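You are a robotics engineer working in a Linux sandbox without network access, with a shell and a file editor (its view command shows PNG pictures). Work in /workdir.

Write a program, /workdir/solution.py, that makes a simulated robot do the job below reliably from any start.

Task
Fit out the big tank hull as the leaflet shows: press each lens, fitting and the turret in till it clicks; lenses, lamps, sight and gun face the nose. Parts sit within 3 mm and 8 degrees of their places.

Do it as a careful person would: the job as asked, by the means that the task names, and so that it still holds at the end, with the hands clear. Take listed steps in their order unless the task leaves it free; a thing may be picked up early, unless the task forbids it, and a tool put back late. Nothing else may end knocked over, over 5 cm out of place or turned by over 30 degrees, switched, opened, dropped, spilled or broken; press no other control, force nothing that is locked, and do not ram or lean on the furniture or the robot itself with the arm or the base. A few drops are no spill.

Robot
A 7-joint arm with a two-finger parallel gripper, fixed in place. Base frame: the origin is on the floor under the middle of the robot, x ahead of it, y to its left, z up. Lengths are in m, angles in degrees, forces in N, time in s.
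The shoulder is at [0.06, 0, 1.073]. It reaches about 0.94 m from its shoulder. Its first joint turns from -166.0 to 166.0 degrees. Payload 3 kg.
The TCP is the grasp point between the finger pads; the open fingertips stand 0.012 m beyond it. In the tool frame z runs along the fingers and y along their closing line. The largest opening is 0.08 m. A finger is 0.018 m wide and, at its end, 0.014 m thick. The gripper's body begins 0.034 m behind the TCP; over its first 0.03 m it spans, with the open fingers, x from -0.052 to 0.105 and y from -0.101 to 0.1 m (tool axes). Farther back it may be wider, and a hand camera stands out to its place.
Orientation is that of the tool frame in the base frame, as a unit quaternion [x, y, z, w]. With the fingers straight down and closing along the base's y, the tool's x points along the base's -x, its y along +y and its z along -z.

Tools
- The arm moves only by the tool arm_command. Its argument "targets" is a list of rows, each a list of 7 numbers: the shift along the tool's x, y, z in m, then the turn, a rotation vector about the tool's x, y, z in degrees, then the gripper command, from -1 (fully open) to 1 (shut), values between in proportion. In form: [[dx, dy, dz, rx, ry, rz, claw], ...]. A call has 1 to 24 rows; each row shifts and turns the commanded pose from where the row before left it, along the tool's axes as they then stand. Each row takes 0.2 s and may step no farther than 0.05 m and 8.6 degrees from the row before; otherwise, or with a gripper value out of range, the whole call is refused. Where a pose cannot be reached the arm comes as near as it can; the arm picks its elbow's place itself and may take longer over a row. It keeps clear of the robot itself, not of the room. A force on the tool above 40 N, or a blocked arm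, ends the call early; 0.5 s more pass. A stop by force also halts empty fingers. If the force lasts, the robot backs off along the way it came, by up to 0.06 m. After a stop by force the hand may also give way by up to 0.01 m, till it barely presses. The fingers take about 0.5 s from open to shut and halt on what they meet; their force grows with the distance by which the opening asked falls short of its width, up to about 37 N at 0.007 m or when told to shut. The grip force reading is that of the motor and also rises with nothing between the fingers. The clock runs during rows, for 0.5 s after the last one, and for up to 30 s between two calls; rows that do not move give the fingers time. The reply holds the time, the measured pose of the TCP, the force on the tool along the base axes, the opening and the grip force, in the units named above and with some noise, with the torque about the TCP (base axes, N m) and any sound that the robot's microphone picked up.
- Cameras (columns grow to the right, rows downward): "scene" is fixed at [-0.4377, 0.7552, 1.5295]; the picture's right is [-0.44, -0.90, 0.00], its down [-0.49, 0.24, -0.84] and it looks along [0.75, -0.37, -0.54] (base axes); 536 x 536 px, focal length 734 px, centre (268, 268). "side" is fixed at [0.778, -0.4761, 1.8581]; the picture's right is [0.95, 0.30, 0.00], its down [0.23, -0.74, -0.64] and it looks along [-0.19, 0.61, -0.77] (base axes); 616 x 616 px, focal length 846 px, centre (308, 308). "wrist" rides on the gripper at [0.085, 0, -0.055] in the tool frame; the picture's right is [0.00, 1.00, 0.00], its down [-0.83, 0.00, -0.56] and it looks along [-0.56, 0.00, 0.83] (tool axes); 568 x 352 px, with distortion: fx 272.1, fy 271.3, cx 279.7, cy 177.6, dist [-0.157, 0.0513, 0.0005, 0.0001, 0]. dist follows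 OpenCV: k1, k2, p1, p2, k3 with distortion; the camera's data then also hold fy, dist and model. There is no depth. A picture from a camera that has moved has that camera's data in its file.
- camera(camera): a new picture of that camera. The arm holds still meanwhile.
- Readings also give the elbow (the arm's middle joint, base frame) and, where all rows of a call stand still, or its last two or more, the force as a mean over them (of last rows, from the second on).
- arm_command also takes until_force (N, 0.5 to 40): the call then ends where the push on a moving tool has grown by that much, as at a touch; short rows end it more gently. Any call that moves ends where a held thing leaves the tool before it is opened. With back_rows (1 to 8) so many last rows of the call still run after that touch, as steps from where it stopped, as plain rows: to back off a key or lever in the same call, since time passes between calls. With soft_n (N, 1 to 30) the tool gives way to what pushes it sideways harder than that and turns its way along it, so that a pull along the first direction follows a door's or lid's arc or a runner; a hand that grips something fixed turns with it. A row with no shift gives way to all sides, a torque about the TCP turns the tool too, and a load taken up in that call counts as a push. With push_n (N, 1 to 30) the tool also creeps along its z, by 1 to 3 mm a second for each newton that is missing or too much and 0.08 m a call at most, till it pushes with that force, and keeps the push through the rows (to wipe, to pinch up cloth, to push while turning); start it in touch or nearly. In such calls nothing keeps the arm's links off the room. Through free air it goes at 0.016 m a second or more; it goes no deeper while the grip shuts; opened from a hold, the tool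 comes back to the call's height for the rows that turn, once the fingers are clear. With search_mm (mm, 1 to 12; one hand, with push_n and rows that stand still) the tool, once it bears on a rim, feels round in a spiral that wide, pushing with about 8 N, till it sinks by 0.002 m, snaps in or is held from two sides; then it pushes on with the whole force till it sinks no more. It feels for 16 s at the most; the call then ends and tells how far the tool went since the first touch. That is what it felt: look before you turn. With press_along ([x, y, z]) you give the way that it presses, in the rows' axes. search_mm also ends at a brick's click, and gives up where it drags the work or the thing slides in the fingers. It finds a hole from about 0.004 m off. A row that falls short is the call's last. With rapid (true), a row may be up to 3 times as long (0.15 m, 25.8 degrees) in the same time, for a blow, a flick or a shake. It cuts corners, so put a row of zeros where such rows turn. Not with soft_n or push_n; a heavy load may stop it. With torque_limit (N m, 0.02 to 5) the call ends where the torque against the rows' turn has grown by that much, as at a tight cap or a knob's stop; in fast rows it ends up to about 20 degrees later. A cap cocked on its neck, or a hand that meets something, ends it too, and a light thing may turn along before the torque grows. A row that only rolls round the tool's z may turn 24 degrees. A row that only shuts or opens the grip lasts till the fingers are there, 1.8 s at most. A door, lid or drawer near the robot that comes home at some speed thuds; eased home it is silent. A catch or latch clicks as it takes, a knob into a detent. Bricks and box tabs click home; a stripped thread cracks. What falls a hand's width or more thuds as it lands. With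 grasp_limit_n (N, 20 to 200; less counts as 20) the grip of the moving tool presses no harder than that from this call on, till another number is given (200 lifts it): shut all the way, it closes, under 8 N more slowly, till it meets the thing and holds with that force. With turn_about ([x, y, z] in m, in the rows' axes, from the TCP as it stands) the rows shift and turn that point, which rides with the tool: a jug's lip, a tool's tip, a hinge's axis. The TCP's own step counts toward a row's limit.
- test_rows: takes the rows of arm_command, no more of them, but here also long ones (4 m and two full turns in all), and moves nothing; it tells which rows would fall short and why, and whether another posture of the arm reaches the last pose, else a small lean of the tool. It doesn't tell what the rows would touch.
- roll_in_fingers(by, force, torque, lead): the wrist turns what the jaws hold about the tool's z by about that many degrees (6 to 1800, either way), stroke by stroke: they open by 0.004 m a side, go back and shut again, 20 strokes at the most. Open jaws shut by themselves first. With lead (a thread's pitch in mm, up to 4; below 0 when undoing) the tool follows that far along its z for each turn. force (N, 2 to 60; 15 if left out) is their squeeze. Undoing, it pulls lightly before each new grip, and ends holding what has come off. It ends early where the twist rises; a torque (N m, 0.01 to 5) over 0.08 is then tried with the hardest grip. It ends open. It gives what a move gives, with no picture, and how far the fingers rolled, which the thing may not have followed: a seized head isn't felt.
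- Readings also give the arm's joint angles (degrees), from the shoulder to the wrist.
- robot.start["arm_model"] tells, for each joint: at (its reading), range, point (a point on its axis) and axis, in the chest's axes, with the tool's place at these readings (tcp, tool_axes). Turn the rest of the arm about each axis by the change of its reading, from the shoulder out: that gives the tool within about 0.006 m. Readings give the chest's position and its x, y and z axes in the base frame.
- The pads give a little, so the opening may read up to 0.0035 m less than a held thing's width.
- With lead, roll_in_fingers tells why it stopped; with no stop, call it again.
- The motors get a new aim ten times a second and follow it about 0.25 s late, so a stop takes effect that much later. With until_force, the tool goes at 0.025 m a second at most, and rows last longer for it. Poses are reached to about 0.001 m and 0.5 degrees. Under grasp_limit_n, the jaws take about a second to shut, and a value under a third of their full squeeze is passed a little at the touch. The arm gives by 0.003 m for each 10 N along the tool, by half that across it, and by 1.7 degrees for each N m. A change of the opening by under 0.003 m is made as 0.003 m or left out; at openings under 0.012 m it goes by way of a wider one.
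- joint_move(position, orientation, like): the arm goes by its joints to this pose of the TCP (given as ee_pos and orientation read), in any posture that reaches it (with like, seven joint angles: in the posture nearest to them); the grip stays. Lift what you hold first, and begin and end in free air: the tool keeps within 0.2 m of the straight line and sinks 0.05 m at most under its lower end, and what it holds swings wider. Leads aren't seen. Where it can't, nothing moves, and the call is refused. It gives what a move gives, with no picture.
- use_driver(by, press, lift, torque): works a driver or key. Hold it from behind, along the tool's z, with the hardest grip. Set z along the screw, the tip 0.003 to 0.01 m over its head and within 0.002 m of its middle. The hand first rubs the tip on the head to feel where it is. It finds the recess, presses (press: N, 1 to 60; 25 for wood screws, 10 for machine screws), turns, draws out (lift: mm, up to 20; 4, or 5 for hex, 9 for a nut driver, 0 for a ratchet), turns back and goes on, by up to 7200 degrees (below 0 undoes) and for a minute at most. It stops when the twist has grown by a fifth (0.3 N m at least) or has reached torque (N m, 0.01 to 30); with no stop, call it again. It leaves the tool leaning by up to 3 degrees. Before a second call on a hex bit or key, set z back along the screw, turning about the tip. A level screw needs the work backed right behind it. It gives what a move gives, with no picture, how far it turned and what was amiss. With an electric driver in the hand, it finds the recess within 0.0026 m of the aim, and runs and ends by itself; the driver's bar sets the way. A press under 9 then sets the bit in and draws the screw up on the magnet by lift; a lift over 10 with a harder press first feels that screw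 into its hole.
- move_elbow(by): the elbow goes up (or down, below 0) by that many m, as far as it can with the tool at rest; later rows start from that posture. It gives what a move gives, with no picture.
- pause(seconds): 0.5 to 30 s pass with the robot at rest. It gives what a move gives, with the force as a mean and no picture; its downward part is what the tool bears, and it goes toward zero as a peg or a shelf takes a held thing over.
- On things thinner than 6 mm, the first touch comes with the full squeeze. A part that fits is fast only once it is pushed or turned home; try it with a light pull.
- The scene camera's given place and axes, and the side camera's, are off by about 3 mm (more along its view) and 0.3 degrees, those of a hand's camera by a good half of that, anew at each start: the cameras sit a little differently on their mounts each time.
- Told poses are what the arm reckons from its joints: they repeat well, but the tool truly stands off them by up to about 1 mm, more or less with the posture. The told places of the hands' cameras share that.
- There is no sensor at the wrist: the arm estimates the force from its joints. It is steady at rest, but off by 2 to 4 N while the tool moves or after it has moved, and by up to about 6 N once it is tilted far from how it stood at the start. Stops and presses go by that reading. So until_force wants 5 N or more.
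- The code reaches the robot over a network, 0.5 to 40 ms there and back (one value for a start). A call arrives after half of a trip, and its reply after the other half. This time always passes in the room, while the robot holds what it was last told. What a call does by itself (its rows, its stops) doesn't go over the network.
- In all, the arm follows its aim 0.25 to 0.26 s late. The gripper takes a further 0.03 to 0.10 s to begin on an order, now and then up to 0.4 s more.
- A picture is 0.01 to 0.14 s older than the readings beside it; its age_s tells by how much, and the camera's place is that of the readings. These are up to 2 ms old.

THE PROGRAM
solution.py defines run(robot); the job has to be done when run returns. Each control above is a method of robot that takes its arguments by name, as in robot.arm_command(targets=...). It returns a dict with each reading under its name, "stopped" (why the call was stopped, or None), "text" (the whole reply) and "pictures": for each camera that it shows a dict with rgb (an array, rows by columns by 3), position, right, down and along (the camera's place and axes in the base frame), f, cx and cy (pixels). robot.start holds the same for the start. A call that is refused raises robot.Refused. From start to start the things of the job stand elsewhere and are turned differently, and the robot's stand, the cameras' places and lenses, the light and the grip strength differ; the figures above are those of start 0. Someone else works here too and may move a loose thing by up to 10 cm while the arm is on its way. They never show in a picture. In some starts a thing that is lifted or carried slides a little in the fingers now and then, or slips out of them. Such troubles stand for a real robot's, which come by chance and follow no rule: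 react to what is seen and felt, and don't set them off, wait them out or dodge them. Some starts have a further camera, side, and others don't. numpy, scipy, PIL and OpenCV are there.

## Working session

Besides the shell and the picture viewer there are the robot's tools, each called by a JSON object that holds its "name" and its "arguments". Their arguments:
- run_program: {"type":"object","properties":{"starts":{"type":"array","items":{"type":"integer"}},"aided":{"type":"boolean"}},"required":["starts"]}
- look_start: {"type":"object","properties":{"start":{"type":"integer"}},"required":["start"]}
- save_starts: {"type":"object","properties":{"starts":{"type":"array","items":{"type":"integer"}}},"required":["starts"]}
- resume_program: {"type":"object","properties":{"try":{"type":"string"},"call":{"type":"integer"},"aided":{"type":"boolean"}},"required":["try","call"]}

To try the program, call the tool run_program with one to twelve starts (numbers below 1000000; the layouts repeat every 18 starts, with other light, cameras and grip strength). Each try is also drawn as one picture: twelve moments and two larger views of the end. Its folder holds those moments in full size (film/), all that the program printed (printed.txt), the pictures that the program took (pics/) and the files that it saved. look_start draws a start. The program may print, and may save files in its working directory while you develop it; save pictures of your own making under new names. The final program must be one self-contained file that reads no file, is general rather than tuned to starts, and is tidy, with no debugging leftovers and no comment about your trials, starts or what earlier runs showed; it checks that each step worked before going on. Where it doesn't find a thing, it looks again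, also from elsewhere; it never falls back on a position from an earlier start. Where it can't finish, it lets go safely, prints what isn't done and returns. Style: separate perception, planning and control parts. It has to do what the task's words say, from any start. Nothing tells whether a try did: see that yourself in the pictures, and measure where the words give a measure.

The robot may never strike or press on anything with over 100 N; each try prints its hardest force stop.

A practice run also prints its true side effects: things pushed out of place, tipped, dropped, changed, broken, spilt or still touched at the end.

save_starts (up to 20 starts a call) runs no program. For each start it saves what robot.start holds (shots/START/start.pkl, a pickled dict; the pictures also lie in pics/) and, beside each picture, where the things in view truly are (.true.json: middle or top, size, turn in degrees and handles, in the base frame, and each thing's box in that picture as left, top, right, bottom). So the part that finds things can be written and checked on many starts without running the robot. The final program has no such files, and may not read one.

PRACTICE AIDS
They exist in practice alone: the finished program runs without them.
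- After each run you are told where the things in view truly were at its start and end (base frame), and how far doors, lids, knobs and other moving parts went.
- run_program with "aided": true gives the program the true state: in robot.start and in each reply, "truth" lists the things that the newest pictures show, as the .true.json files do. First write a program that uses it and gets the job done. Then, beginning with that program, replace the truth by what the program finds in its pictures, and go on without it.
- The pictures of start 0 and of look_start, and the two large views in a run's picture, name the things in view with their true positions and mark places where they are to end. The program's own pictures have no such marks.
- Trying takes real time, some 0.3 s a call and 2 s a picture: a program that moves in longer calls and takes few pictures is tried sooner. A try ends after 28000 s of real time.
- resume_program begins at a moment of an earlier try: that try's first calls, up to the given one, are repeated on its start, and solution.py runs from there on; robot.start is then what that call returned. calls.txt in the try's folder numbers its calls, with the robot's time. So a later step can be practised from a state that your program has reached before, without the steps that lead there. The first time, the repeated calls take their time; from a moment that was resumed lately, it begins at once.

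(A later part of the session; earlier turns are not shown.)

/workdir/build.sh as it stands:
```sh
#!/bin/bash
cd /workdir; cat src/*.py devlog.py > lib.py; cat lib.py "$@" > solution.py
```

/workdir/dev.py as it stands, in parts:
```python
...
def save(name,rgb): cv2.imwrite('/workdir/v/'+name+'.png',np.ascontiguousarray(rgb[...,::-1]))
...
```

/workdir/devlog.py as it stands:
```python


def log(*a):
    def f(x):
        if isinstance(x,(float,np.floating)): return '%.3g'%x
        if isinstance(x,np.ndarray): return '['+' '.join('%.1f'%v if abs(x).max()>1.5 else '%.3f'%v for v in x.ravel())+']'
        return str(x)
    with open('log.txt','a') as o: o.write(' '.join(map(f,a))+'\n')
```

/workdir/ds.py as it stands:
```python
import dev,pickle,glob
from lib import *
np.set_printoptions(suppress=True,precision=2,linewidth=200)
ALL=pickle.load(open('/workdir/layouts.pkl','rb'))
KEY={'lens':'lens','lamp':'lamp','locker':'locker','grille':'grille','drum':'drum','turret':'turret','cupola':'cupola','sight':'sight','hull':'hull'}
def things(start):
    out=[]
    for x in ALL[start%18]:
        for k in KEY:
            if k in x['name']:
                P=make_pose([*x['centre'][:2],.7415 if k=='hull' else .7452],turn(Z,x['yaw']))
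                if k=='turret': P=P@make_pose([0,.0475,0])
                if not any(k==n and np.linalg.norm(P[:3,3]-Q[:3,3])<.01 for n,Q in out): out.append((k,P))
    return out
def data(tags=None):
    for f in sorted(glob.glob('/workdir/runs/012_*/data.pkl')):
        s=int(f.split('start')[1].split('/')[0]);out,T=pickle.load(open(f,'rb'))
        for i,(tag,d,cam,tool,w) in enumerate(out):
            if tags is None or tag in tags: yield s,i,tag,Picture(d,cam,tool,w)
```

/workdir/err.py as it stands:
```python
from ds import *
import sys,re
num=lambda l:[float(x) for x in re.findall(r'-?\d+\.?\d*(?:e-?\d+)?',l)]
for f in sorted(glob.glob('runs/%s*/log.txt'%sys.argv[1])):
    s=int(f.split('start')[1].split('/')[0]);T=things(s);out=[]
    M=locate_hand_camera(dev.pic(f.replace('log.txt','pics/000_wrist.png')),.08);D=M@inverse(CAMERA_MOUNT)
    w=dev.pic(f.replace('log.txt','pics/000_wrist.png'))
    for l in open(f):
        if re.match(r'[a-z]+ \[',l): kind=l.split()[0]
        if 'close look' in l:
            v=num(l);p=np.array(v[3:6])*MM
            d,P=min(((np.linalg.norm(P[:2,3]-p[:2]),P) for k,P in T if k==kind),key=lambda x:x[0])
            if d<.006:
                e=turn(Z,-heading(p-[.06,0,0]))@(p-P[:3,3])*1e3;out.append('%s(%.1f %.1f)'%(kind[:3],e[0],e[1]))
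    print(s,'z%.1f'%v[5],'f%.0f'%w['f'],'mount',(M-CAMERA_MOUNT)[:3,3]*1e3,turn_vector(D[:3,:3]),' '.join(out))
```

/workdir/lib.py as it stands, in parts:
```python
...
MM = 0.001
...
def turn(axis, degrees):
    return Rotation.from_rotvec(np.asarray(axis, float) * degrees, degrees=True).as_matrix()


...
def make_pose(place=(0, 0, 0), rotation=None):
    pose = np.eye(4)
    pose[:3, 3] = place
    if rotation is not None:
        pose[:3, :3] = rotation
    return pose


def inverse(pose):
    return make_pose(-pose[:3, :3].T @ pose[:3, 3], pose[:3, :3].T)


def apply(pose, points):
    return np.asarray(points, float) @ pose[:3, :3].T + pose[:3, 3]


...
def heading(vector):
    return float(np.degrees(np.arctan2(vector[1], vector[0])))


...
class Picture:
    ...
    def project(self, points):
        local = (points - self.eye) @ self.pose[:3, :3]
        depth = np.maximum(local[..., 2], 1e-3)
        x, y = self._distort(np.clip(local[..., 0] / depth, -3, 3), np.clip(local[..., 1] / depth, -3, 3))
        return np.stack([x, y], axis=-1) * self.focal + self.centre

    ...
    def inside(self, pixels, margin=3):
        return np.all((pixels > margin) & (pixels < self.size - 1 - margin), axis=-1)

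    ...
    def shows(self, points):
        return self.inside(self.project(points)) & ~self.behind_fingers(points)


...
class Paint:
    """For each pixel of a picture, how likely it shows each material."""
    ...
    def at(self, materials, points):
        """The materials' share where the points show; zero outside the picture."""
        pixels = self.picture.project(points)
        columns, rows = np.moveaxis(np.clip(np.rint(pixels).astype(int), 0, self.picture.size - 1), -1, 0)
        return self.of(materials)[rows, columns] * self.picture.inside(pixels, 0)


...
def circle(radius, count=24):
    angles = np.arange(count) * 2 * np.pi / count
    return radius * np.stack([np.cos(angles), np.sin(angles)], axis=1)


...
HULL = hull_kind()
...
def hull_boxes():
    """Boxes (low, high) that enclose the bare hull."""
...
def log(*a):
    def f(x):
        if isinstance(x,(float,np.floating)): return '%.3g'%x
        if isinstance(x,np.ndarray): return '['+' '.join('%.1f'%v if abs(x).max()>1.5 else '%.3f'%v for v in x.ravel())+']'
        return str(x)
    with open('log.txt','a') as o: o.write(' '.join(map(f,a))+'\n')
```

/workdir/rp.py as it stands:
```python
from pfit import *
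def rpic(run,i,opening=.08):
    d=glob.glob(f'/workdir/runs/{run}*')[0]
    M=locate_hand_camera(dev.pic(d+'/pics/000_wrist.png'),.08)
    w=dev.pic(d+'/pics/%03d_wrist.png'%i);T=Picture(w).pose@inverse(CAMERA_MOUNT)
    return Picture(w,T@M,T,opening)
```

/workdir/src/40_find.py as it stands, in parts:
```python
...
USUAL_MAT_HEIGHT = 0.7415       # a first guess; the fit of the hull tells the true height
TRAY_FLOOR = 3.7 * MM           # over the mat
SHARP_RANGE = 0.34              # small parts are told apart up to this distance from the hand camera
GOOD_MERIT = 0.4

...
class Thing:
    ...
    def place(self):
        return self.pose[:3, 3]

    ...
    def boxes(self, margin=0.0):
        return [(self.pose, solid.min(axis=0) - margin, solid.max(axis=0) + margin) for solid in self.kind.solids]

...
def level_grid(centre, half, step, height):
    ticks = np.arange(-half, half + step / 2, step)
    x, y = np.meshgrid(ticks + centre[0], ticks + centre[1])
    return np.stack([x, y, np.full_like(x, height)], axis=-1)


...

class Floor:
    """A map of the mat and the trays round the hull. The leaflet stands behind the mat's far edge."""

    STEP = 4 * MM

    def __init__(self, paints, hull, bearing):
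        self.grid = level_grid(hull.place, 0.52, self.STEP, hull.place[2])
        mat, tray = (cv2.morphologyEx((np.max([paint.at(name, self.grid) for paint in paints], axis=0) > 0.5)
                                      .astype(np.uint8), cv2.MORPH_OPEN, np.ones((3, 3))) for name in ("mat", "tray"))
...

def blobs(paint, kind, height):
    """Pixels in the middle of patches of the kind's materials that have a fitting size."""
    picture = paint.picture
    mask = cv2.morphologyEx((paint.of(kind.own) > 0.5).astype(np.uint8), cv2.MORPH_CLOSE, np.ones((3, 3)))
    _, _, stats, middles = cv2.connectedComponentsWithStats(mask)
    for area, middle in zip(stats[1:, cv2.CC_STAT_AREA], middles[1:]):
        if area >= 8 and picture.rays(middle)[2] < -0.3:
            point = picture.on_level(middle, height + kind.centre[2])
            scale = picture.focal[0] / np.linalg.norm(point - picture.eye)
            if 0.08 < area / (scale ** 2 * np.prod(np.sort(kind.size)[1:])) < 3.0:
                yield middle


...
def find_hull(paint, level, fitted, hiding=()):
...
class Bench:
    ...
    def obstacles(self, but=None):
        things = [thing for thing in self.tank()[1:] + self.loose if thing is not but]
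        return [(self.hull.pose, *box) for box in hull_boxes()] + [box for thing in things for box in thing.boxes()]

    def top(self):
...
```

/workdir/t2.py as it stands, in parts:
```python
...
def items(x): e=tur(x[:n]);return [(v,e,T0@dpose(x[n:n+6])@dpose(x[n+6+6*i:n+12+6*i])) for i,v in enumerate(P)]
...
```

```bash
cd /workdir; cp lib.py solution.py; cat > x7.py <<'EOF'
from rp import *
import sys
pic=rpic('017_start67',906,.035)
T=make_pose([0.458,0.529,.7415],turn(Z,-61))
im=cv2.resize(pic.rgb.astype(np.uint8),None,fx=2,fy=2,interpolation=cv2.INTER_CUBIC)
im=np.clip(im*1.3,0,255).astype(np.uint8)
def rect(hx,hy,z,c):
    for a,b in zip([(-1,-1),(1,-1),(1,1),(-1,1)],[(1,-1),(1,1),(-1,1),(-1,-1)]):
        P=np.linspace([a[0]*hx,a[1]*hy,z],[b[0]*hx,b[1]*hy,z],25)*MM
        for p in pic.project(apply(T,P)): cv2.circle(im,tuple(np.rint(p*2+.5).astype(int)),1,c,-1)
rect(100,130,11,(255,0,0));rect(100,130,0,(255,255,0));rect(92,122,3.7,(0,255,0))
dev.save('a',im)
EOF
python3 x7.py
```

```text
(no output)
```

View /workdir/v/a.png

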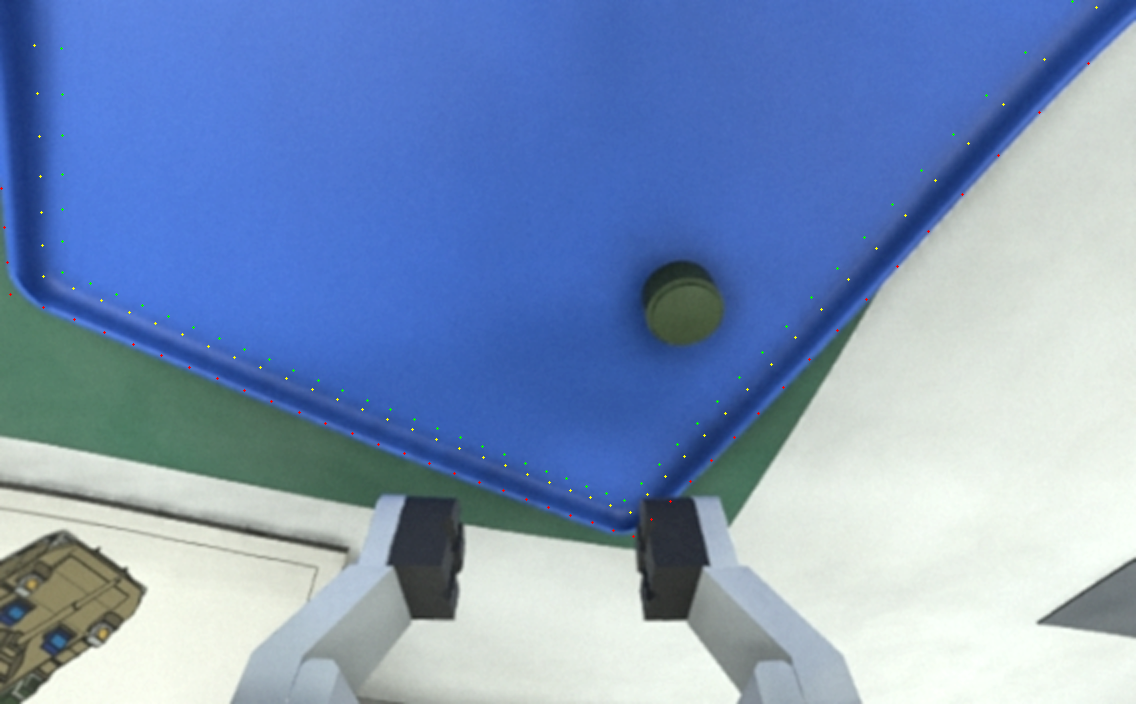

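```bash
cd /workdir; python3 err.py 017 | cut -c1-330; for s in 55 62 63; do echo == $s; grep -A34 "^turret" runs/017_start$s/log.txt | sed '/^cupola/,$d' | cut -c1-170 | awk '!/^    p/ || NR%2==0'; done
```

```text
55 z744.1 f272 mount [-0.52  0.33  3.16] [ 0.09  0.1  -0.06] len(-0.4 -0.1) len(-0.5 -0.4) lam(0.2 -0.4) lam(0.1 0.2) loc(-0.1 -1.4) loc(0.9 -0.6) gri(0.1 -0.6) gri(0.1 -0.7) dru(0.0 -0.2) dru(0.1 -0.5) tur(0.2 -0.4) cup(-0.1 -0.8) sig(0.2 -0.1)
56 z745.7 f272 mount [ 1.37 -0.89  0.02] [0.   0.07 0.1 ] len(0.3 0.5) len(0.5 0.5) lam(-0.2 0.9) lam(0.0 0.2) loc(0.2 0.5) loc(0.4 0.5) gri(-0.2 1.1) gri(0.5 0.4) dru(0.8 1.3) dru(-0.1 -0.1) tur(0.0 1.4) cup(0.0 0.0) sig(0.0 1.1)
57 z745.1 f272 mount [ 2.87 -0.22 -3.99] [-0.05  0.01  0.01] len(0.7 0.2) len(-0.5 0.4) lam(0.1 0.3) lam(0.0 0.3) loc(-0.3 0.5) loc(-0.6 0.4) gri(0.1 0.2) gri(-0.4 0.6) dru(0.1 0.4) dru(0.5 -0.2) tur(-0.0 0.7) cup(-0.0 0.2) sig(-1.4 0.5)
59 z745.2 f272 mount [ 2.41 -0.27 -2.54] [ 0.07  0.04 -0.04] len(0.8 0.1) len(0.3 0.7) lam(0.2 0.2) lam(0.3 0.5) loc(0.7 0.0) loc(0.3 0.4) gri(-0.1 0.2) gri(1.2 0.3) dru(0.9 1.0) dru(0.3 -0.4) tur(-0.1 0.7) cup(0.4 -0.3) sig(0.4 0.3)
60 z745.7 f272 mount [ 2.17 -0.27  0.13] [ 0.07  0.08 -0.01] len(0.7 0.6) len(0.3 0.1) lam(0.2 0.2) lam(-0.1 -0.2) loc(0.3 0.3) loc(1.2 -0.4) gri(1.2 -0.1) gri(0.7 0.1) dru(1.1 -0.1) dru(1.2 0.3) tur(0.7 -0.7) cup(1.8 -0.4) sig(-0.8 0.2)
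62 z745.0 f272 mount [ 1.65 -0.02  0.15] [ 0.12  0.07 -0.09] len(0.3 -0.4) len(1.0 -0.7) lam(0.5 -0.6) lam(-0.1 0.5) loc(-0.3 -0.1) loc(-0.5 -0.2) gri(-0.0 0.5) gri(0.5 -0.2) dru(0.0 -0.5) dru(-0.6 0.2) tur(0.5 0.0) cup(0.2 -0.5) sig(0.2 -0.6)
63 z744.9 f272 mount [ 0.14 -0.76 -2.4 ] [ 0.01 -0.08 -0.  ] len(0.5 0.2) len(0.6 0.5) lam(0.3 0.5) lam(-0.2 0.5) loc(0.7 -0.5) loc(0.7 -0.1) gri(0.6 0.8) gri(-0.0 -0.1) dru(-0.5 0.4) dru(0.1 -0.5) tur(0.5 0.7) cup(-0.5 -0.3) sig(-0.3 0.3)
66 z744.9 f272 mount [-0.68 -0.65  1.23] [ 0.16  0.03 -0.02] len(-0.2 -0.4) len(0.8 -0.4) lam(-0.2 0.2) lam(0.2 -0.6) loc(0.0 -0.5) loc(0.3 -0.3) gri(-0.5 -0.9) gri(0.5 -0.7) dru(-0.6 -0.4) dru(-0.1 -0.8) tur(-0.1 0.6) cup(0.1 -0.7) sig(-0.9 -0.3)
67 z744.4 f272 mount [ 1.74  1.67 -2.9 ] [-0.07 -0.02 -0.07] len(0.7 -1.0) len(0.3 -0.8) lam(0.2 -1.2) lam(1.4 -0.6) loc(1.5 -0.7) loc(1.4 -1.2) gri(1.9 -0.7) gri(1.0 -0.8) dru(2.0 -1.6) dru(0.7 -0.5) tur(0.5 -1.3) cup(2.5 0.7) sig(1.9 -0.3)
68 z745.0 f272 mount [-2.01 -0.55  2.69] [ 0.18 -0.02 -0.12] len(-0.2 -0.2) len(-0.3 -0.8) lam(-1.2 -0.4) lam(-0.6 -0.5) loc(0.2 -0.1) loc(-0.1 0.2) gri(-0.1 0.7) gri(0.7 -0.3) dru(0.2 -0.1) dru(-0.5 -0.3) tur(0.2 -0.3) cup(-0.1 -0.2) sig(0.4 -0.3)
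69 z744.5 f272 mount [ 0.83  0.22 -1.43] [ 0.12 -0.03 -0.1 ] len(-0.5 0.5) len(-0.8 -0.2) lam(-0.8 -0.1) lam(0.0 -0.2) loc(-0.6 -0.3) loc(0.1 0.1) gri(-0.3 0.0) gri(-0.2 0.6) dru(-0.9 -0.3) dru(-0.6 -1.0) tur(-0.2 -0.2) cup(-0.8 -0.1) sig(-0.6 -0.3)
70 z744.7 f272 mount [-1.46  0.6   2.46] [-0.1   0.05  0.02] len(0.4 -0.8) len(0.2 -0.8) lam(-0.2 -0.9) lam(-0.4 -1.1) loc(0.1 -0.5) loc(-0.1 -1.0) gri(-0.3 -0.8) gri(-0.2 -1.3) dru(-0.7 -0.7) dru(-0.4 -1.6) tur(0.3 -0.3) cup(-0.2 -1.4) sig(-0.1 -0.6)
== 55
turret [852.4 161.5 745.4] (13, 0.0545, 14)
  stock turret 0.67
  close look 0.673 0.64 0.199 [852.1 162.0 745.3] -41.9 [-13.9 65.1 37.3 65.9 -31.8 48.0 -27.1]
  gripped 54 [-0.122 0.213 -0.419] [0.209 -0.251 0.127] [0.100 0.100 0.100]
  inhand 0.7 90 [0.360 0.001 0.364] [0.029 1.069 0.106] 0.825 80 [-2.4 0.0 1.0] [-0.0 2.4 -0.1] 4.72 0.402 0.487
  hull 0.824 187 [1.269 0.620 -0.100] z 741.7
  lined up 1.39 0.108 [-20.9 60.3 64.5 93.7 -54.3 79.6 -162.8]
    p [0.0 0.0 -1.6] [0.500 -0.300 -0.300] [0.2 1.3 2.5] 53.6
    p [0.2 0.4 -4.8] [1.3 0.6 -4.5] [2.5 6.1 -0.8] 53.6
    p [0.2 0.4 -8.0] [1.5 0.8 -7.9] [3.6 2.5 3.4] 53.6
    p [0.6 0.6 -11.2] [1.8 1.0 -9.3] [1.7 2.9 6.5] 53.6
    p [0.8 1.0 -14.4] [1.9 1.3 -10.1] [-0.6 0.6 11.3] 53.6
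    p [0.6 1.1 -17.6] [2.1 1.4 -10.3] [0.1 0.3 17.2] 53.6
  ! None snap
    p [0.6 1.1 -19.2] [2.5 1.9 -11.3] [0.7 1.6 19.5] 53.6
    eased [2.6 2.1 -11.4] [-0.2 2.8 6.8]
  pressed True [2.9 2.4 -0.0]
== 62
turret [780.5 153.6 745.2] (1, 0.0545, 0)
  stock turret 0.80
  close look 0.805 0.844 0.161 [780.4 154.4 745.4] -55.1 [8.9 50.5 4.3 77.4 -3.8 52.4 -21.1]
  gripped 54.3 [0.515 -0.022 0.200] [-0.178 0.184 0.207] [0.900 -0.700 1.000]
  inhand 0.623 106 [-2.0 -0.1 0.5] [-0.075 0.677 0.083] 0.83 106 [-3.3 -0.0 1.0] [-0.008 -0.078 0.093] 0.591 0.416 0.551
  hull 0.729 255 [-0.151 -0.363 -0.311] z 741.3
  lined up 0.476 0.142 [26.3 18.4 9.0 130.0 -5.4 32.1 -1.3]
    p [0.0 0.0 -1.6] [0.000 -0.100 0.000] [-1.2 -1.2 4.0] 54.3
    p [-0.2 -0.1 -4.8] [0.000 -0.200 -0.100] [-2.7 -1.8 8.2] 54.3
    p [-0.7 -0.4 -8.0] [-0.300 -0.500 -0.700] [-3.0 -3.8 16.6] 54.3
    p [-1.4 -1.2 -11.2] [-1.8 -1.5 -1.8] [-5.3 -5.5 21.3] 54.3
    p [-2.8 -2.3 -14.4] [-4.2 -4.2 -5.2] [-11.0 -7.5 22.1] 54.3
    p [-4.9 -3.8 -17.6] [-4.9 -4.6 -6.0] [-7.4 -7.0 26.1] 54.3
    p [-6.3 -5.0 -20.8] [-5.0 -4.6 -6.4] [-7.1 -4.8 30.5] 54.3
    eased [-4.9 -4.6 -6.3] [0.5 2.4 3.5]
  pressed False [-4.6 -4.0 5.7]
  hull 0.721 581 [0.508 0.218 0.242] z 741.5
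    p [0.0 0.0 -1.6] [-0.200 0.100 -1.400] [1.200 0.500 -1.500] 0
    p [0.0 0.0 -4.8] [-0.2 0.1 -1.8] [-0.1 0.8 5.0] 0
    p [-0.2 -0.0 -8.0] [0.2 0.2 -1.9] [-2.0 -0.7 11.8] 0
  ! None snap
    eased [-0.6 0.2 -3.1] [-1.2 -0.9 3.9]
  THUMB True [-0.0 0.9 3.5]
== 63
turret [572.2 712.9 745.7] None
  staging [492.2 632.9 745.2] 0.0064
  stock turret 0.60
  close look 0.596 0.479 0.0215 [571.7 713.0 745.5] -5.97 [52.5 59.5 -3.2 67.4 22.2 38.1 -48.4]
  gripped 5.6 [-0.755 -0.115 -0.062] [-0.043 -0.068 0.136] [-1.3 0.1 2.4]
  inhand 0.808 26 [0.476 -0.001 1.059] [0.022 -1.121 0.033] 0.944 18 [2.8 -0.0 6.6] [0.0 1.7 0.0] 8.38 0.564 0.651
  ! stopped in row 9: the force on the tool changed by as much as was asked; the commanded pose now lies on the row's line, as far along as the tool got None
turret [492.2 632.9 745.2] (1, 0.0545, 0)
  stock turret 0.82
  close look 0.825 0.951 0.798 [493.0 633.5 745.4] -6.74 [62.5 57.4 -10.5 65.7 10.3 57.8 -33.3]
  gripped 54.4 [-0.148 -0.121 -0.244] [-0.333 -0.143 0.067] [-0.700 1.300 0.800]
  inhand 0.915 106 [0.090 -0.029 -0.266] [0.133 -0.055 0.007] 0.915 106 [0.112 -0.028 -0.281] [0.132 -0.044 0.003] 0.0117 0.621 0.621
  hull 0.809 256 [-0.305 0.145 -0.487] z 741.1
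  lined up 0.619 0.0958 [77.2 39.2 -7.7 94.4 6.6 46.7 -33.8]
    p [0.0 0.0 -3.2] [0.1 0.2 -3.0] [0.400 -0.800 0.600] 54.4
    p [0.0 0.0 -6.4] [-0.1 0.1 -6.5] [1.200 -0.800 -0.500] 54.4
    p [0.0 0.0 -9.6] [-0.2 0.2 -10.0] [0.900 -1.400 1.200] 54.4
    p [0.0 0.0 -12.8] [-0.1 0.3 -11.8] [0.2 -0.9 4.2] 54.4
    p [0.0 -0.3 -16.0] [0.0 0.4 -11.9] [-0.3 -2.8 9.9] 54.4
    p [-0.0 -0.8 -19.2] [0.0 0.6 -11.9] [-0.3 -3.3 14.9] 54.4
    p [-0.2 -1.6 -22.4] [-0.3 0.8 -12.5] [-0.1 -3.1 18.6] 54.4
  ! None snap
    p [-0.2 -1.9 -24.0] [-0.3 0.3 -12.9] [0.0 -5.4 21.6] 54.4
    eased [-0.4 -0.1 -13.0] [0.9 -3.0 6.3]
  pressed True [-0.196 -0.107 -0.178]
```

```bash
cd /workdir; cat pfit.py | head -40; ls runs/017_start62/pics/*wrist.png | tail -9 | xargs -n1 basename | tr '\n' ' '; ls runs/017_start55/pics/*wrist.png | tail -9 | xargs -n1 basename | tr '\n' ' '
```

```text
# parametric model fitting (development only)
from lib import *
import dev,pickle,glob
np.set_printoptions(suppress=True,precision=2,linewidth=170)
def pfit(items,x,sig,widths=(3,2,1.5,1,.8,.8,.8),verbose=True,x0=None):
    """items(x)-> list of (picture,edges,pose); pictures fixed"""
    x=np.array(x,float);x0=x.copy() if x0 is None else np.array(x0,float);sig=np.array(sig,float)
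    for w in widths:
        it=items(x);sc=[EdgeScan(p,e,T,max(3,2.5*w)//1) for p,e,T in it]
        J=[]
        for k in range(len(x)):
            y=x.copy();y[k]+=0.003*sig[k]
            cols=[]
            for s,(p,e,T),(p0,e0,T0) in zip(sc,items(y),it):
                cols.append(s.motion(apply(T,e.ends[s.index]).mean(1))/0.003 if len(e.ends)==len(e0.ends) else np.zeros(len(s.index)))
            J.append(np.concatenate(cols))
        J=np.array(J).T
        off,st=map(np.concatenate,zip(*(s.peaks(w) for s in sc)))
        d=np.zeros(len(x))
        for _ in range(5):
            m=off-J@d;W=clarity(st)**2/(1+(m/(.5*w))**2)**2/.09
            H=(J.T*W)@J+np.eye(len(x));d=np.linalg.solve(H,(J.T*W)@off-(x-x0)/sig)
        x=x+d*sig
    if verbose: print('n',len(m),'med',np.median(abs(m)).round(3),'inl',((abs(m)<.8)&(st>.015)).mean().round(2))
    return x,np.sqrt(np.diag(np.linalg.inv(H)))*sig
def overlay(p,items,k=6,pad=8,box=None):
    segs=[]
    for e,T in items:
        i=e.showing(p,T); segs.append(p.project(apply(T,e.ends[i])))
    S=np.concatenate(segs)
    if box is None:
        if not len(S): return np.zeros((50,50,3),np.uint8)
        lo=np.maximum(S.reshape(-1,2).min(0)-pad,0).astype(int);hi=(S.reshape(-1,2).max(0)+pad).astype(int)
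    else: lo,hi=np.array(box[:2]),np.array(box[2:])
    im=cv2.resize(p.rgb[lo[1]:hi[1],lo[0]:hi[0]].astype(np.uint8),None,fx=k,fy=k,interpolation=cv2.INTER_CUBIC)
    for a,b in ((S-lo+.5)*k-.5)*16: cv2.line(im,tuple(a.astype(int)),tuple(((a+3*b)/4).astype(int)),(255,0,255),1,cv2.LINE_AA,4)
    return im
A=np.radians(34.2);M0=make_pose([0.085,0,-0.055],np.array([[0,1,0],[-np.cos(A),0,-np.sin(A)],[-np.sin(A),0,np.cos(A)]]).T)
def dpose(d): return make_pose(np.array(d[:3])*MM,turn(d[3:6],1))
def finger_edges(w):
264_wrist.png 281_wrist.png 288_wrist.png 308_wrist.png 323_wrist.png 331_wrist.png 349_wrist.png 356_wrist.png 372_wrist.png 845_wrist.png 853_wrist.png 868_wrist.png 876_wrist.png 896_wrist.png 903_wrist.png 922_wrist.png 930_wrist.png 946_wrist.png 
```

```bash
cd /workdir; python3 - <<'EOF'
from PIL import Image
ims=[Image.open('runs/017_start%s_wrist.png'%n) for n in ('62/pics/288','55/pics/876')]
import glob
f=sorted(glob.glob('runs/017_start60/pics/*wrist.png'))[-6];g=sorted(glob.glob('runs/017_start57/pics/*wrist.png'))[-6]
ims+=[Image.open(f),Image.open(g)]
W=Image.new('RGB',(1136,704))
for i,m in enumerate(ims): W.paste(m,((i%2)*568,(i//2)*352))
W.save('v/a.png')
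EOF
```

```text
(no output)
```

View /workdir/v/a.png

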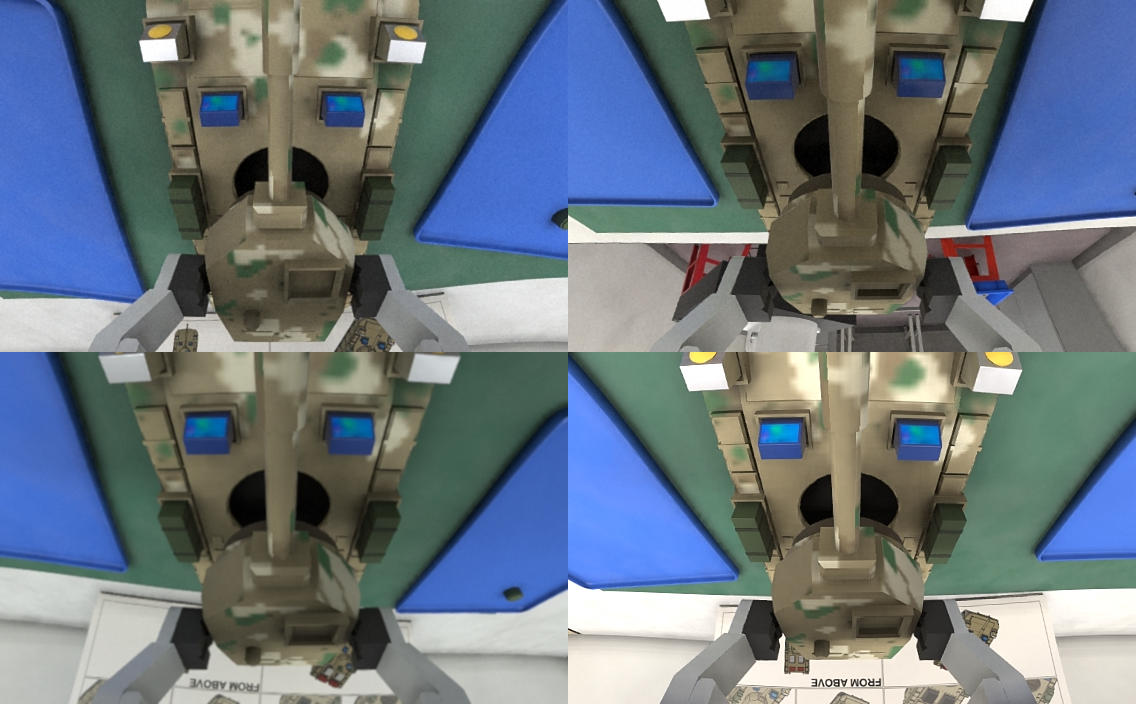

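```bash
cd /workdir; cat > pstat.py <<'EOF'
import sys,re,glob,numpy as np,collections
num=lambda l:[float(x) for x in re.findall(r'-?\d+\.?\d*(?:e-?\d+)?',l)]
R=collections.defaultdict(list)
for f in sorted(sum((glob.glob('runs/%s*/log.txt'%a) for a in sys.argv[1:]),[])):
    P=[]
    for l in open(f):
        t=l.split()
        if re.match(r'[a-z]+ \[',l): kind=t[0]
        elif l.startswith('    p'): P.append(num(l))
        elif t[0]=='eased': E=num(l)
        elif t[0]=='pressed':
            v=num(l);P=np.array(P);h=P[:,5]-E[2]+v[2]   # height over the nominal seat
            F=np.linalg.norm(P[:,6:9],axis=1)
            if t[1]=='True':
                R[kind].append((max([0]+list(F[h>(6 if kind=='turret' else 4.5 if kind=='cupola' else 2.7)])),F[-1],v[2],h[F>8][0] if (F>8).any() else np.nan,np.hypot(v[0],v[1])))
            P=[]
        elif t[0]=='THUMB': P=[]
np.set_printoptions(precision=1,suppress=True)
for k,v in R.items():
    v=np.array(v);print(k,len(v),'early F',np.sort(v[:,0])[-4:],'snapF',np.percentile(v[:,1],[0,50,100]),'end z',np.percentile(v[:,2],[0,50,100]),'h at 8N',np.nanpercentile(v[:,3],[0,50,90,100]),'xy',np.percentile(v[:,4],[50,90,100]))
EOF
python3 pstat.py 016 017
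```

```text
lens 32 early F [ 1.8  2.4  6.5 18.8] snapF [ 4.2 16.8 20.7] end z [-1.8 -0.4  2. ] h at 8N [-0.8  0.7  1.1  3.4] xy [0.5 1.  1.3]
lamp 32 early F [2.2 2.3 4.4 6.7] snapF [11.1 16.3 19.2] end z [-1.6 -0.5  1. ] h at 8N [-0.5  0.5  1.1  2.6] xy [0.4 0.8 1.1]
locker 32 early F [ 2.7  3.   9.6 11.5] snapF [10.5 16.  18.4] end z [-1.5 -0.4  1.6] h at 8N [-0.5  0.6  1.7  3.1] xy [0.5 0.8 1.1]
grille 32 early F [1.8 2.1 2.1 7.2] snapF [11.1 17.2 20.1] end z [-1.9 -0.8  0.9] h at 8N [-0.9  0.2  0.9  2.5] xy [0.5 1.  1.9]
drum 32 early F [1.7 1.7 1.8 2.9] snapF [12.  17.5 24.1] end z [-2.4 -0.4  1. ] h at 8N [-1.6  0.7  1.5  2.1] xy [0.4 0.9 1.1]
turret 15 early F [2.3 2.4 6.6 7.1] snapF [13.2 19.6 24. ] end z [-1.8 -0.3  0.9] h at 8N [-0.7  1.   1.5  2.1] xy [0.5 1.4 3.8]
cupola 14 early F [2.1 2.3 2.5 8.6] snapF [ 3.1 16.1 17.7] end z [-1.3 -0.7  1.5] h at 8N [-0.3  0.2  3.8  7.8] xy [0.6 0.9 1.2]
sight 14 early F [1.4 1.5 2.  2.1] snapF [11.7 17.3 22.1] end z [-1.4 -0.3  0.3] h at 8N [-0.1  0.9  1.8  2.1] xy [0.6 1.1 1.8]
```

```bash
cd /workdir; python3 - <<'EOF'
p='src/40_find.py'; s=open(p).read()
a=s.index('class Floor:'); b=s.index('def blobs(')
s=s[:a]+'''class Rectangle:
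    """The smallest level rectangle round some points."""

    def __init__(self, points, level):
        middle, size, angle = cv2.minAreaRect(np.float32(points[:, :2] / MM))
        self.place = np.array([*np.multiply(middle, MM), level])
        self.pose, self.half = make_pose(self.place, turn(Z, angle)), np.multiply(size, MM / 2)

    def beyond(self, points):
        """How far the points lie outside, below zero inside."""
        return (np.abs(apply(inverse(self.pose), points)[..., :2]) - self.half).max(axis=-1)

    def walls(self, thickness, height):
        x, y = self.half
        spans = [((-x, -y), (thickness - x, y)), ((x - thickness, -y), (x, y)),
                 ((-x, -y), (x, thickness - y)), ((-x, y - thickness), (x, y))]
        return [(self.pose, np.array([*low, 0.0]), np.array([*high, height])) for low, high in spans]


class Floor:
    """The mat and the trays round the hull. The leaflet stands behind the mat's far edge."""

    STEP = 2 * MM

    def __init__(self, paints, hull, bearing):
        self.level = float(hull.place[2])
        grid = level_grid(hull.place, 0.52, self.STEP, self.level)
        mat, tray = self._map(paints, "mat", grid), self._map(paints, "tray", grid + TRAY_RIM * Z)
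        _, regions = cv2.connectedComponents(cv2.dilate(mat | tray, np.ones((14, 14))))
        near_hull = np.linalg.norm(grid - hull.place, axis=-1) < 0.2
        work = regions == np.bincount(regions[near_hull & (mat > 0)], minlength=1).argmax()
        on_mat = np.concatenate([grid[work & (mat > 0)], apply(hull.pose, HULL.corners * [1, 1, 0])])
        self.mat = Rectangle(on_mat, self.level)
        self._find_back(on_mat, bearing)
        count, labels, stats, _ = cv2.connectedComponentsWithStats(tray * work)
        self.trays = [Rectangle(grid[labels == label], self.level) for label in range(1, count)
                      if stats[label, cv2.CC_STAT_AREA] * self.STEP ** 2 > 0.012]

    @staticmethod
    def _map(paints, material, grid):
        seen = np.max([paint.at(material, grid) for paint in paints], axis=0) > 0.5
        return cv2.morphologyEx(seen.astype(np.uint8), cv2.MORPH_OPEN, np.ones((5, 5)))

    def _find_back(self, points, bearing):
        ways = np.array([turn(Z, bearing + angle) @ X for angle in range(-50, 51)])
        depths = points @ ways.T
        edges = np.percentile(depths, 99.8, axis=0)
        best = np.argmax((depths > edges - 0.012).sum(axis=0))
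        self.outward, self.back = ways[best], edges[best]

    def rims(self):
        return [box for tray in self.trays for box in tray.walls(5 * MM, TRAY_RIM)]

    def flat_height(self, points, margin=0.02):
        """How far the floor under the points is over the mat, if it is one flat stretch; else None."""
        for tray in self.trays:
            beyond = tray.beyond(points)
            if beyond.min() < margin:
                return TRAY_FLOOR if beyond.max() < -margin else None
        return 0.0 if self.mat.beyond(points).max() < -margin else None

    def past_back(self, points):
        """How far the points reach into the room behind the mat, where the leaflet leans back."""
        return float(np.max(points @ self.outward - self.back - 0.33 * (points[:, 2] - self.level)))


'''+s[b:]
s=s.replace('''TRAY_FLOOR = 3.7 * MM           # over the mat
''','''TRAY_FLOOR = 3.7 * MM           # over the mat
TRAY_RIM = 11 * MM
''')
s=s.replace('''        return [(self.hull.pose, *box) for box in hull_boxes()] + [box for thing in things for box in thing.boxes()]
''','''        return ([(self.hull.pose, *box) for box in hull_boxes()] + self.floor.rims()
                + [box for thing in things for box in thing.boxes()])
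''')
open(p,'w').write(s)
EOF
./build.sh; cat > x8.py <<'EOF'
from rp import *
import re,time
T={55:[(.765,.14,-42),(.491,.468,-49)],56:[(.024,.607,1)],57:[(.779,.046,-37)],59:[(.104,.567,9)],60:[(.627,-.446,-91)],62:[(.69,.153,-55),(.326,.482,-60)],63:[(.515,.643,-6)],66:[(.414,.53,-37)],67:[(.458,.529,-61)],68:[(.489,.537,-30),(.796,.152,-46)],69:[(.783,.207,-41),(.45,.517,-24)],70:[(.473,.465,-38)]}
for s in T:
    run='017_start%d'%s
    ids=[int(f.split('/')[-1][:3]) for f in sorted(glob.glob('runs/%s/pics/*wrist.png'%run))][1:4]
    P=[Paint(rpic(run,i)) for i in ids]
    hull=find_hull(P[0],.7415,[])
    t=time.time();F=Floor(P,hull,heading(hull.place-[.06,0,0]));t=time.time()-t
    print(s,'%.1fs'%t,'mat',F.mat.half*2e3,'out %.0f'%heading(F.outward),'mat %.0f'%heading(F.mat.pose[:3,0]),*['%s %s'%(np.sort(r.half)*2e3,[(np.round((r.place[:2]-q[:2])*1e3,1).tolist(),round((heading(r.pose[:3,0])-q[2]+45)%90-45,1)) for q in T[s] if np.linalg.norm(r.place[:2]-q[:2])<.05]) for r in F.trays])
EOF
python3 x8.py
```

```text
55 0.1s mat [338.37 708.82] out 45 mat 45 [221.98 302.37] [([-0.5, -0.6], 0.4)] [202.82 261.9 ] [([1.5, -2.0], 0.2)]
56 0.1s mat [334. 702.] out 90 mat 90 [221.97 301.7 ] [] [201.25 260.24] [([0.2, -1.2], 0.2)]
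57 0.1s mat [338.   694.38] out 45 mat 45 [224.95 301.18] [([-4.8, 1.8], 0.5)] [202.72 229.36] []
59 0.1s mat [704. 336.] out 90 mat 0 [223.21 301.25] [] [202.21 255.48] [([-1.1, 2.4], 0.5)]
60 0.1s mat [704. 336.] out -0 mat 90 [224.43 299.47] [([0.5, 5.9], 0.2)] [203.64 263.18] []
62 0.1s mat [336.58 707.11] out 45 mat 45 [223.89 301.78] [([-3.0, -0.8], 0.5)] [203.21 261.52] [([-0.3, -2.0], 0.5)]
63 0.1s mat [336. 706.] out 90 mat 90 [213.93 302.62] [([-2.9, -0.6], 0.4)] [199.49 262.64] []
66 0.1s mat [338.   708.52] out 45 mat 45 [222.25 301.67] [] [202.8 236. ] [([7.4, 9.3], 0.1)]
67 0.1s mat [338.8  707.11] out 45 mat 45 [226.74 303.89] [] [205.16 261.88] [([2.6, 0.9], -0.3)]
68 0.1s mat [336.58 705.69] out 45 mat 45 [221.84 300.62] [([-3.9, 0.4], 0.3)] [202.97 261.81] [([-0.2, -3.1], -0.1)]
69 0.1s mat [338.   705.69] out 45 mat 45 [225.15 302.04] [([-3.3, 2.2], 0.7)] [202.77 261.89] [([-0.8, -0.1], 0.3)]
70 0.1s mat [338.45 704.32] out 45 mat 45 [222.61 299.62] [] [202.33 261.4 ] [([-1.1, -0.9], -0.5)]
```

```bash
cd /workdir; python3 - <<'EOF'
p='src/40_find.py'; s=open(p).read()
s=s.replace('''        self._find_back(on_mat, bearing)
''','''        self.outward = max((turn(Z, angle) @ self.mat.pose[:3, 0] for angle in (0, 90, 180, 270)),
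                           key=lambda way: way @ turn(Z, bearing) @ X)
        self.back = float(np.percentile(on_mat @ self.outward, 99.8))
''')
a=s.index('    def _find_back'); b=s.index('    def rims(')
s=s[:a]+s[b:]
s=s.replace('''        seen = np.max([paint.at(material, grid) for paint in paints], axis=0) > 0.5
        return cv2.morphologyEx(seen.astype(np.uint8), cv2.MORPH_OPEN, np.ones((5, 5)))
''','''        votes = sum(paint.at(material, grid) - SHARE * paint.picture.shows(grid) for paint in paints)
        return cv2.morphologyEx((votes > 0).astype(np.uint8), cv2.MORPH_OPEN, np.ones((5, 5)))
''')
open(p,'w').write(s)
EOF
./build.sh; sed -i 's/\[1:4\]/[1:11]/; s/^for s in T:/import lib,sys;lib.SHARE=float(sys.argv[1])\nfor s in T:/' x8.py; python3 x8.py .5 | cut -c1-200;  python3 x8.py .8| cut -c1-200
```

```text
55 3.0s mat [338.   707.11] out 45 mat 45 [215.82 300.43] [([-1.8, 0.2], -0.2)] [201.1 259.8] [([1.3, -1.7], 0.4)]
56 3.0s mat [702. 338.] out 90 mat 0 [220.16 300.2 ] [] [200.72 258.75] [([-0.4, -0.6], 0.2)]
57 3.1s mat [338.   675.99] out 45 mat 45 [221.33 299.8 ] [([-3.4, 0.2], -0.2)] [200.87 258.25] []
59 3.1s mat [704. 334.] out 90 mat 0 [200.89 261.07] [([-0.3, -1.9], 0.3)] [214.65 298.82] []
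60 3.2s mat [704. 334.] out -0 mat 90 [219.73 298.25] [([0.0, 2.3], 0.2)] [201.59 260.7 ] []
62 3.1s mat [337.11 707.11] out 45 mat 45 [216.18 301.02] [([-4.3, 1.0], 0.3)] [201.26 260.43] [([-1.5, -1.5], 0.3)]
63 3.1s mat [340. 706.] out 90 mat 90 [213.27 300.8 ] [([-2.6, -1.0], 0.1)] [199.09 259.78] []
66 3.2s mat [338.   707.11] out 45 mat 45 [215.74 300.53] [] [200.92 255.99] [([1.1, 0.9], -0.0)]
67 3.1s mat [336.58 433.26] out 45 mat 45 [219.94 301.17] []
68 3.1s mat [335.17 409.53] out 45 mat 45 [217.6  299.25] [([-4.2, 0.1], -0.0)]
69 3.2s mat [339.41 707.11] out 45 mat 45 [219.86 300.21] [([-2.4, 1.1], 0.6)] [201.44 261.64] [([-1.1, -0.4], 0.2)]
70 3.2s mat [339.41 707.11] out 45 mat 45 [219.09 298.72] [] [200.63 260.25] [([-1.5, -1.0], -0.5)]
55 3.0s mat [337.15 707.44] out 45 mat 45 [211.54 298.8 ] [([-2.1, 0.0], 0.0)] [194.4  257.59] [([2.8, -2.1], -1.1)]
56 3.1s mat [338. 702.] out 90 mat 90 [213.89 298.48] [] [198.4  257.35] [([-0.8, -0.8], 0.5)]
57 3.1s mat [338.   637.81] out 45 mat 45 [219.51 298.89] [([-3.5, 0.3], -0.1)] [200.09 257.1 ] []
59 3.3s mat [333.13 705.7 ] out 90 mat 90 [192.74 255.62] [([0.8, 0.3], -0.1)] [208.02 299.12] []
60 3.3s mat [702. 334.] out -0 mat 90 [212. 298.] [([-0.6, 4.3], 1.0)] [197.09 259.24] []
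62 3.2s mat [334.22 394.71] out 44 mat 44 [198.88 259.87] [([-1.8, -1.5], 0.2)]
63 3.1s mat [706. 338.] out 90 mat 0 [211.15 293.14] [([-3.2, -4.3], 0.3)] [190. 256.] []
66 3.2s mat [336.73 504.08] out 44 mat 44 [211.84 298.99] [] [190.48 255.15] [([0.5, 0.8], -0.0)]
67 3.4s mat [336.45 433.03] out 45 mat 45 [213.01 300.13] []
68 3.3s mat [334.8  407.03] out 45 mat 45 [211.19 298.95] [([-5.0, 0.5], 0.1)]
69 3.2s mat [338.   705.69] out 45 mat 45 [212.87 299.57] [([-4.5, 2.0], 0.1)] [199.61 260.32] [([-1.4, -0.5], 0.2)]
70 3.1s mat [341.01 644.47] out 44 mat 44 [210.69 297.95] [] [197.53 259.58] [([-0.8, -1.4], -0.5)]
```

```bash
cd /workdir; python3 - <<'EOF'
p='src/40_find.py'; s=open(p).read()
s=s.replace('''    def _map(paints, material, grid):
        votes = sum(paint.at(material, grid) - SHARE * paint.picture.shows(grid) for paint in paints)
''','''    def _map(paints, material, grid, share):
        """Where the material shows in more than this share of the pictures that cover the place."""
        votes = sum((paint.at(material, grid) > 0.5) - share * paint.picture.shows(grid) for paint in paints)
''')
s=s.replace('''self._map(paints, "mat", grid), self._map(paints, "tray", grid + TRAY_RIM * Z)''','''self._map(paints, "mat", grid, 0.0), self._map(paints, "tray", grid + TRAY_RIM * Z, 0.35)''')
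s=s.replace("STEP = 2 * MM","STEP = 2.5 * MM").replace("np.ones((14, 14))","np.ones((12, 12))").replace("cv2.MORPH_OPEN, np.ones((5, 5)))\n\n    def rims","cv2.MORPH_OPEN, np.ones((5, 5)))\n\n    def rims")
open(p,'w').write(s)
EOF
./build.sh; python3 x8.py .5 | cut -c1-200
```

```text
55 2.0s mat [338.37 708.8 ] out 45 mat 45 [218.26 301.01] [([-1.5, -0.2], 0.1)] [202.42 262.35] [([1.8, -2.0], 0.1)]
56 2.0s mat [335.  702.5] out 90 mat 90 [221.71 300.83] [] [202.02 261.13] [([-0.4, -0.9], 0.2)]
57 2.0s mat [339.05 687.83] out 45 mat 45 [224. 300.] [([-4.5, 1.0], 0.1)] [202.08 257.17] []
59 2.1s mat [335.  702.5] out 90 mat 90 [201.8  259.75] [([-0.7, -0.9], 0.5)] [216.83 300.33] []
60 2.1s mat [707.5 335. ] out -0 mat 90 [220.  297.5] [([-0.4, 3.8], 1.0)] [203.24 261.94] []
62 1.9s mat [335.88 707.11] out 45 mat 45 [221.57 301.6 ] [([-3.4, -0.3], 0.7)] [202.55 261.37] [([-0.8, -2.0], 0.5)]
63 1.9s mat [337.5 705. ] out 90 mat 90 [213.08 301.4 ] [([-2.8, -1.0], 0.5)] [200.22 260.92] []
66 1.9s mat [337.2  709.56] out 45 mat 45 [215.73 300.99] [] [201. 257.] [([1.2, 1.0], 0.1)]
67 1.9s mat [337.72 705.84] out 45 mat 45 [221.88 301.6 ] [] [202.77 261.49] [([2.4, -0.2], 0.2)]
68 1.9s mat [335.88 705.34] out 45 mat 45 [220.33 299.61] [([-3.3, -0.5], -0.1)] [202.73 261.25] [([-0.7, -3.3], 0.0)]
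69 1.8s mat [339.41 707.11] out 45 mat 45 [221.53 300.78] [([-2.5, 1.4], 0.6)] [202.31 262.47] [([-0.7, -0.2], 0.0)]
70 1.9s mat [338.56 706.21] out 45 mat 45 [223.3  300.02] [] [201.98 260.64] [([-1.7, -0.8], -0.5)]
```

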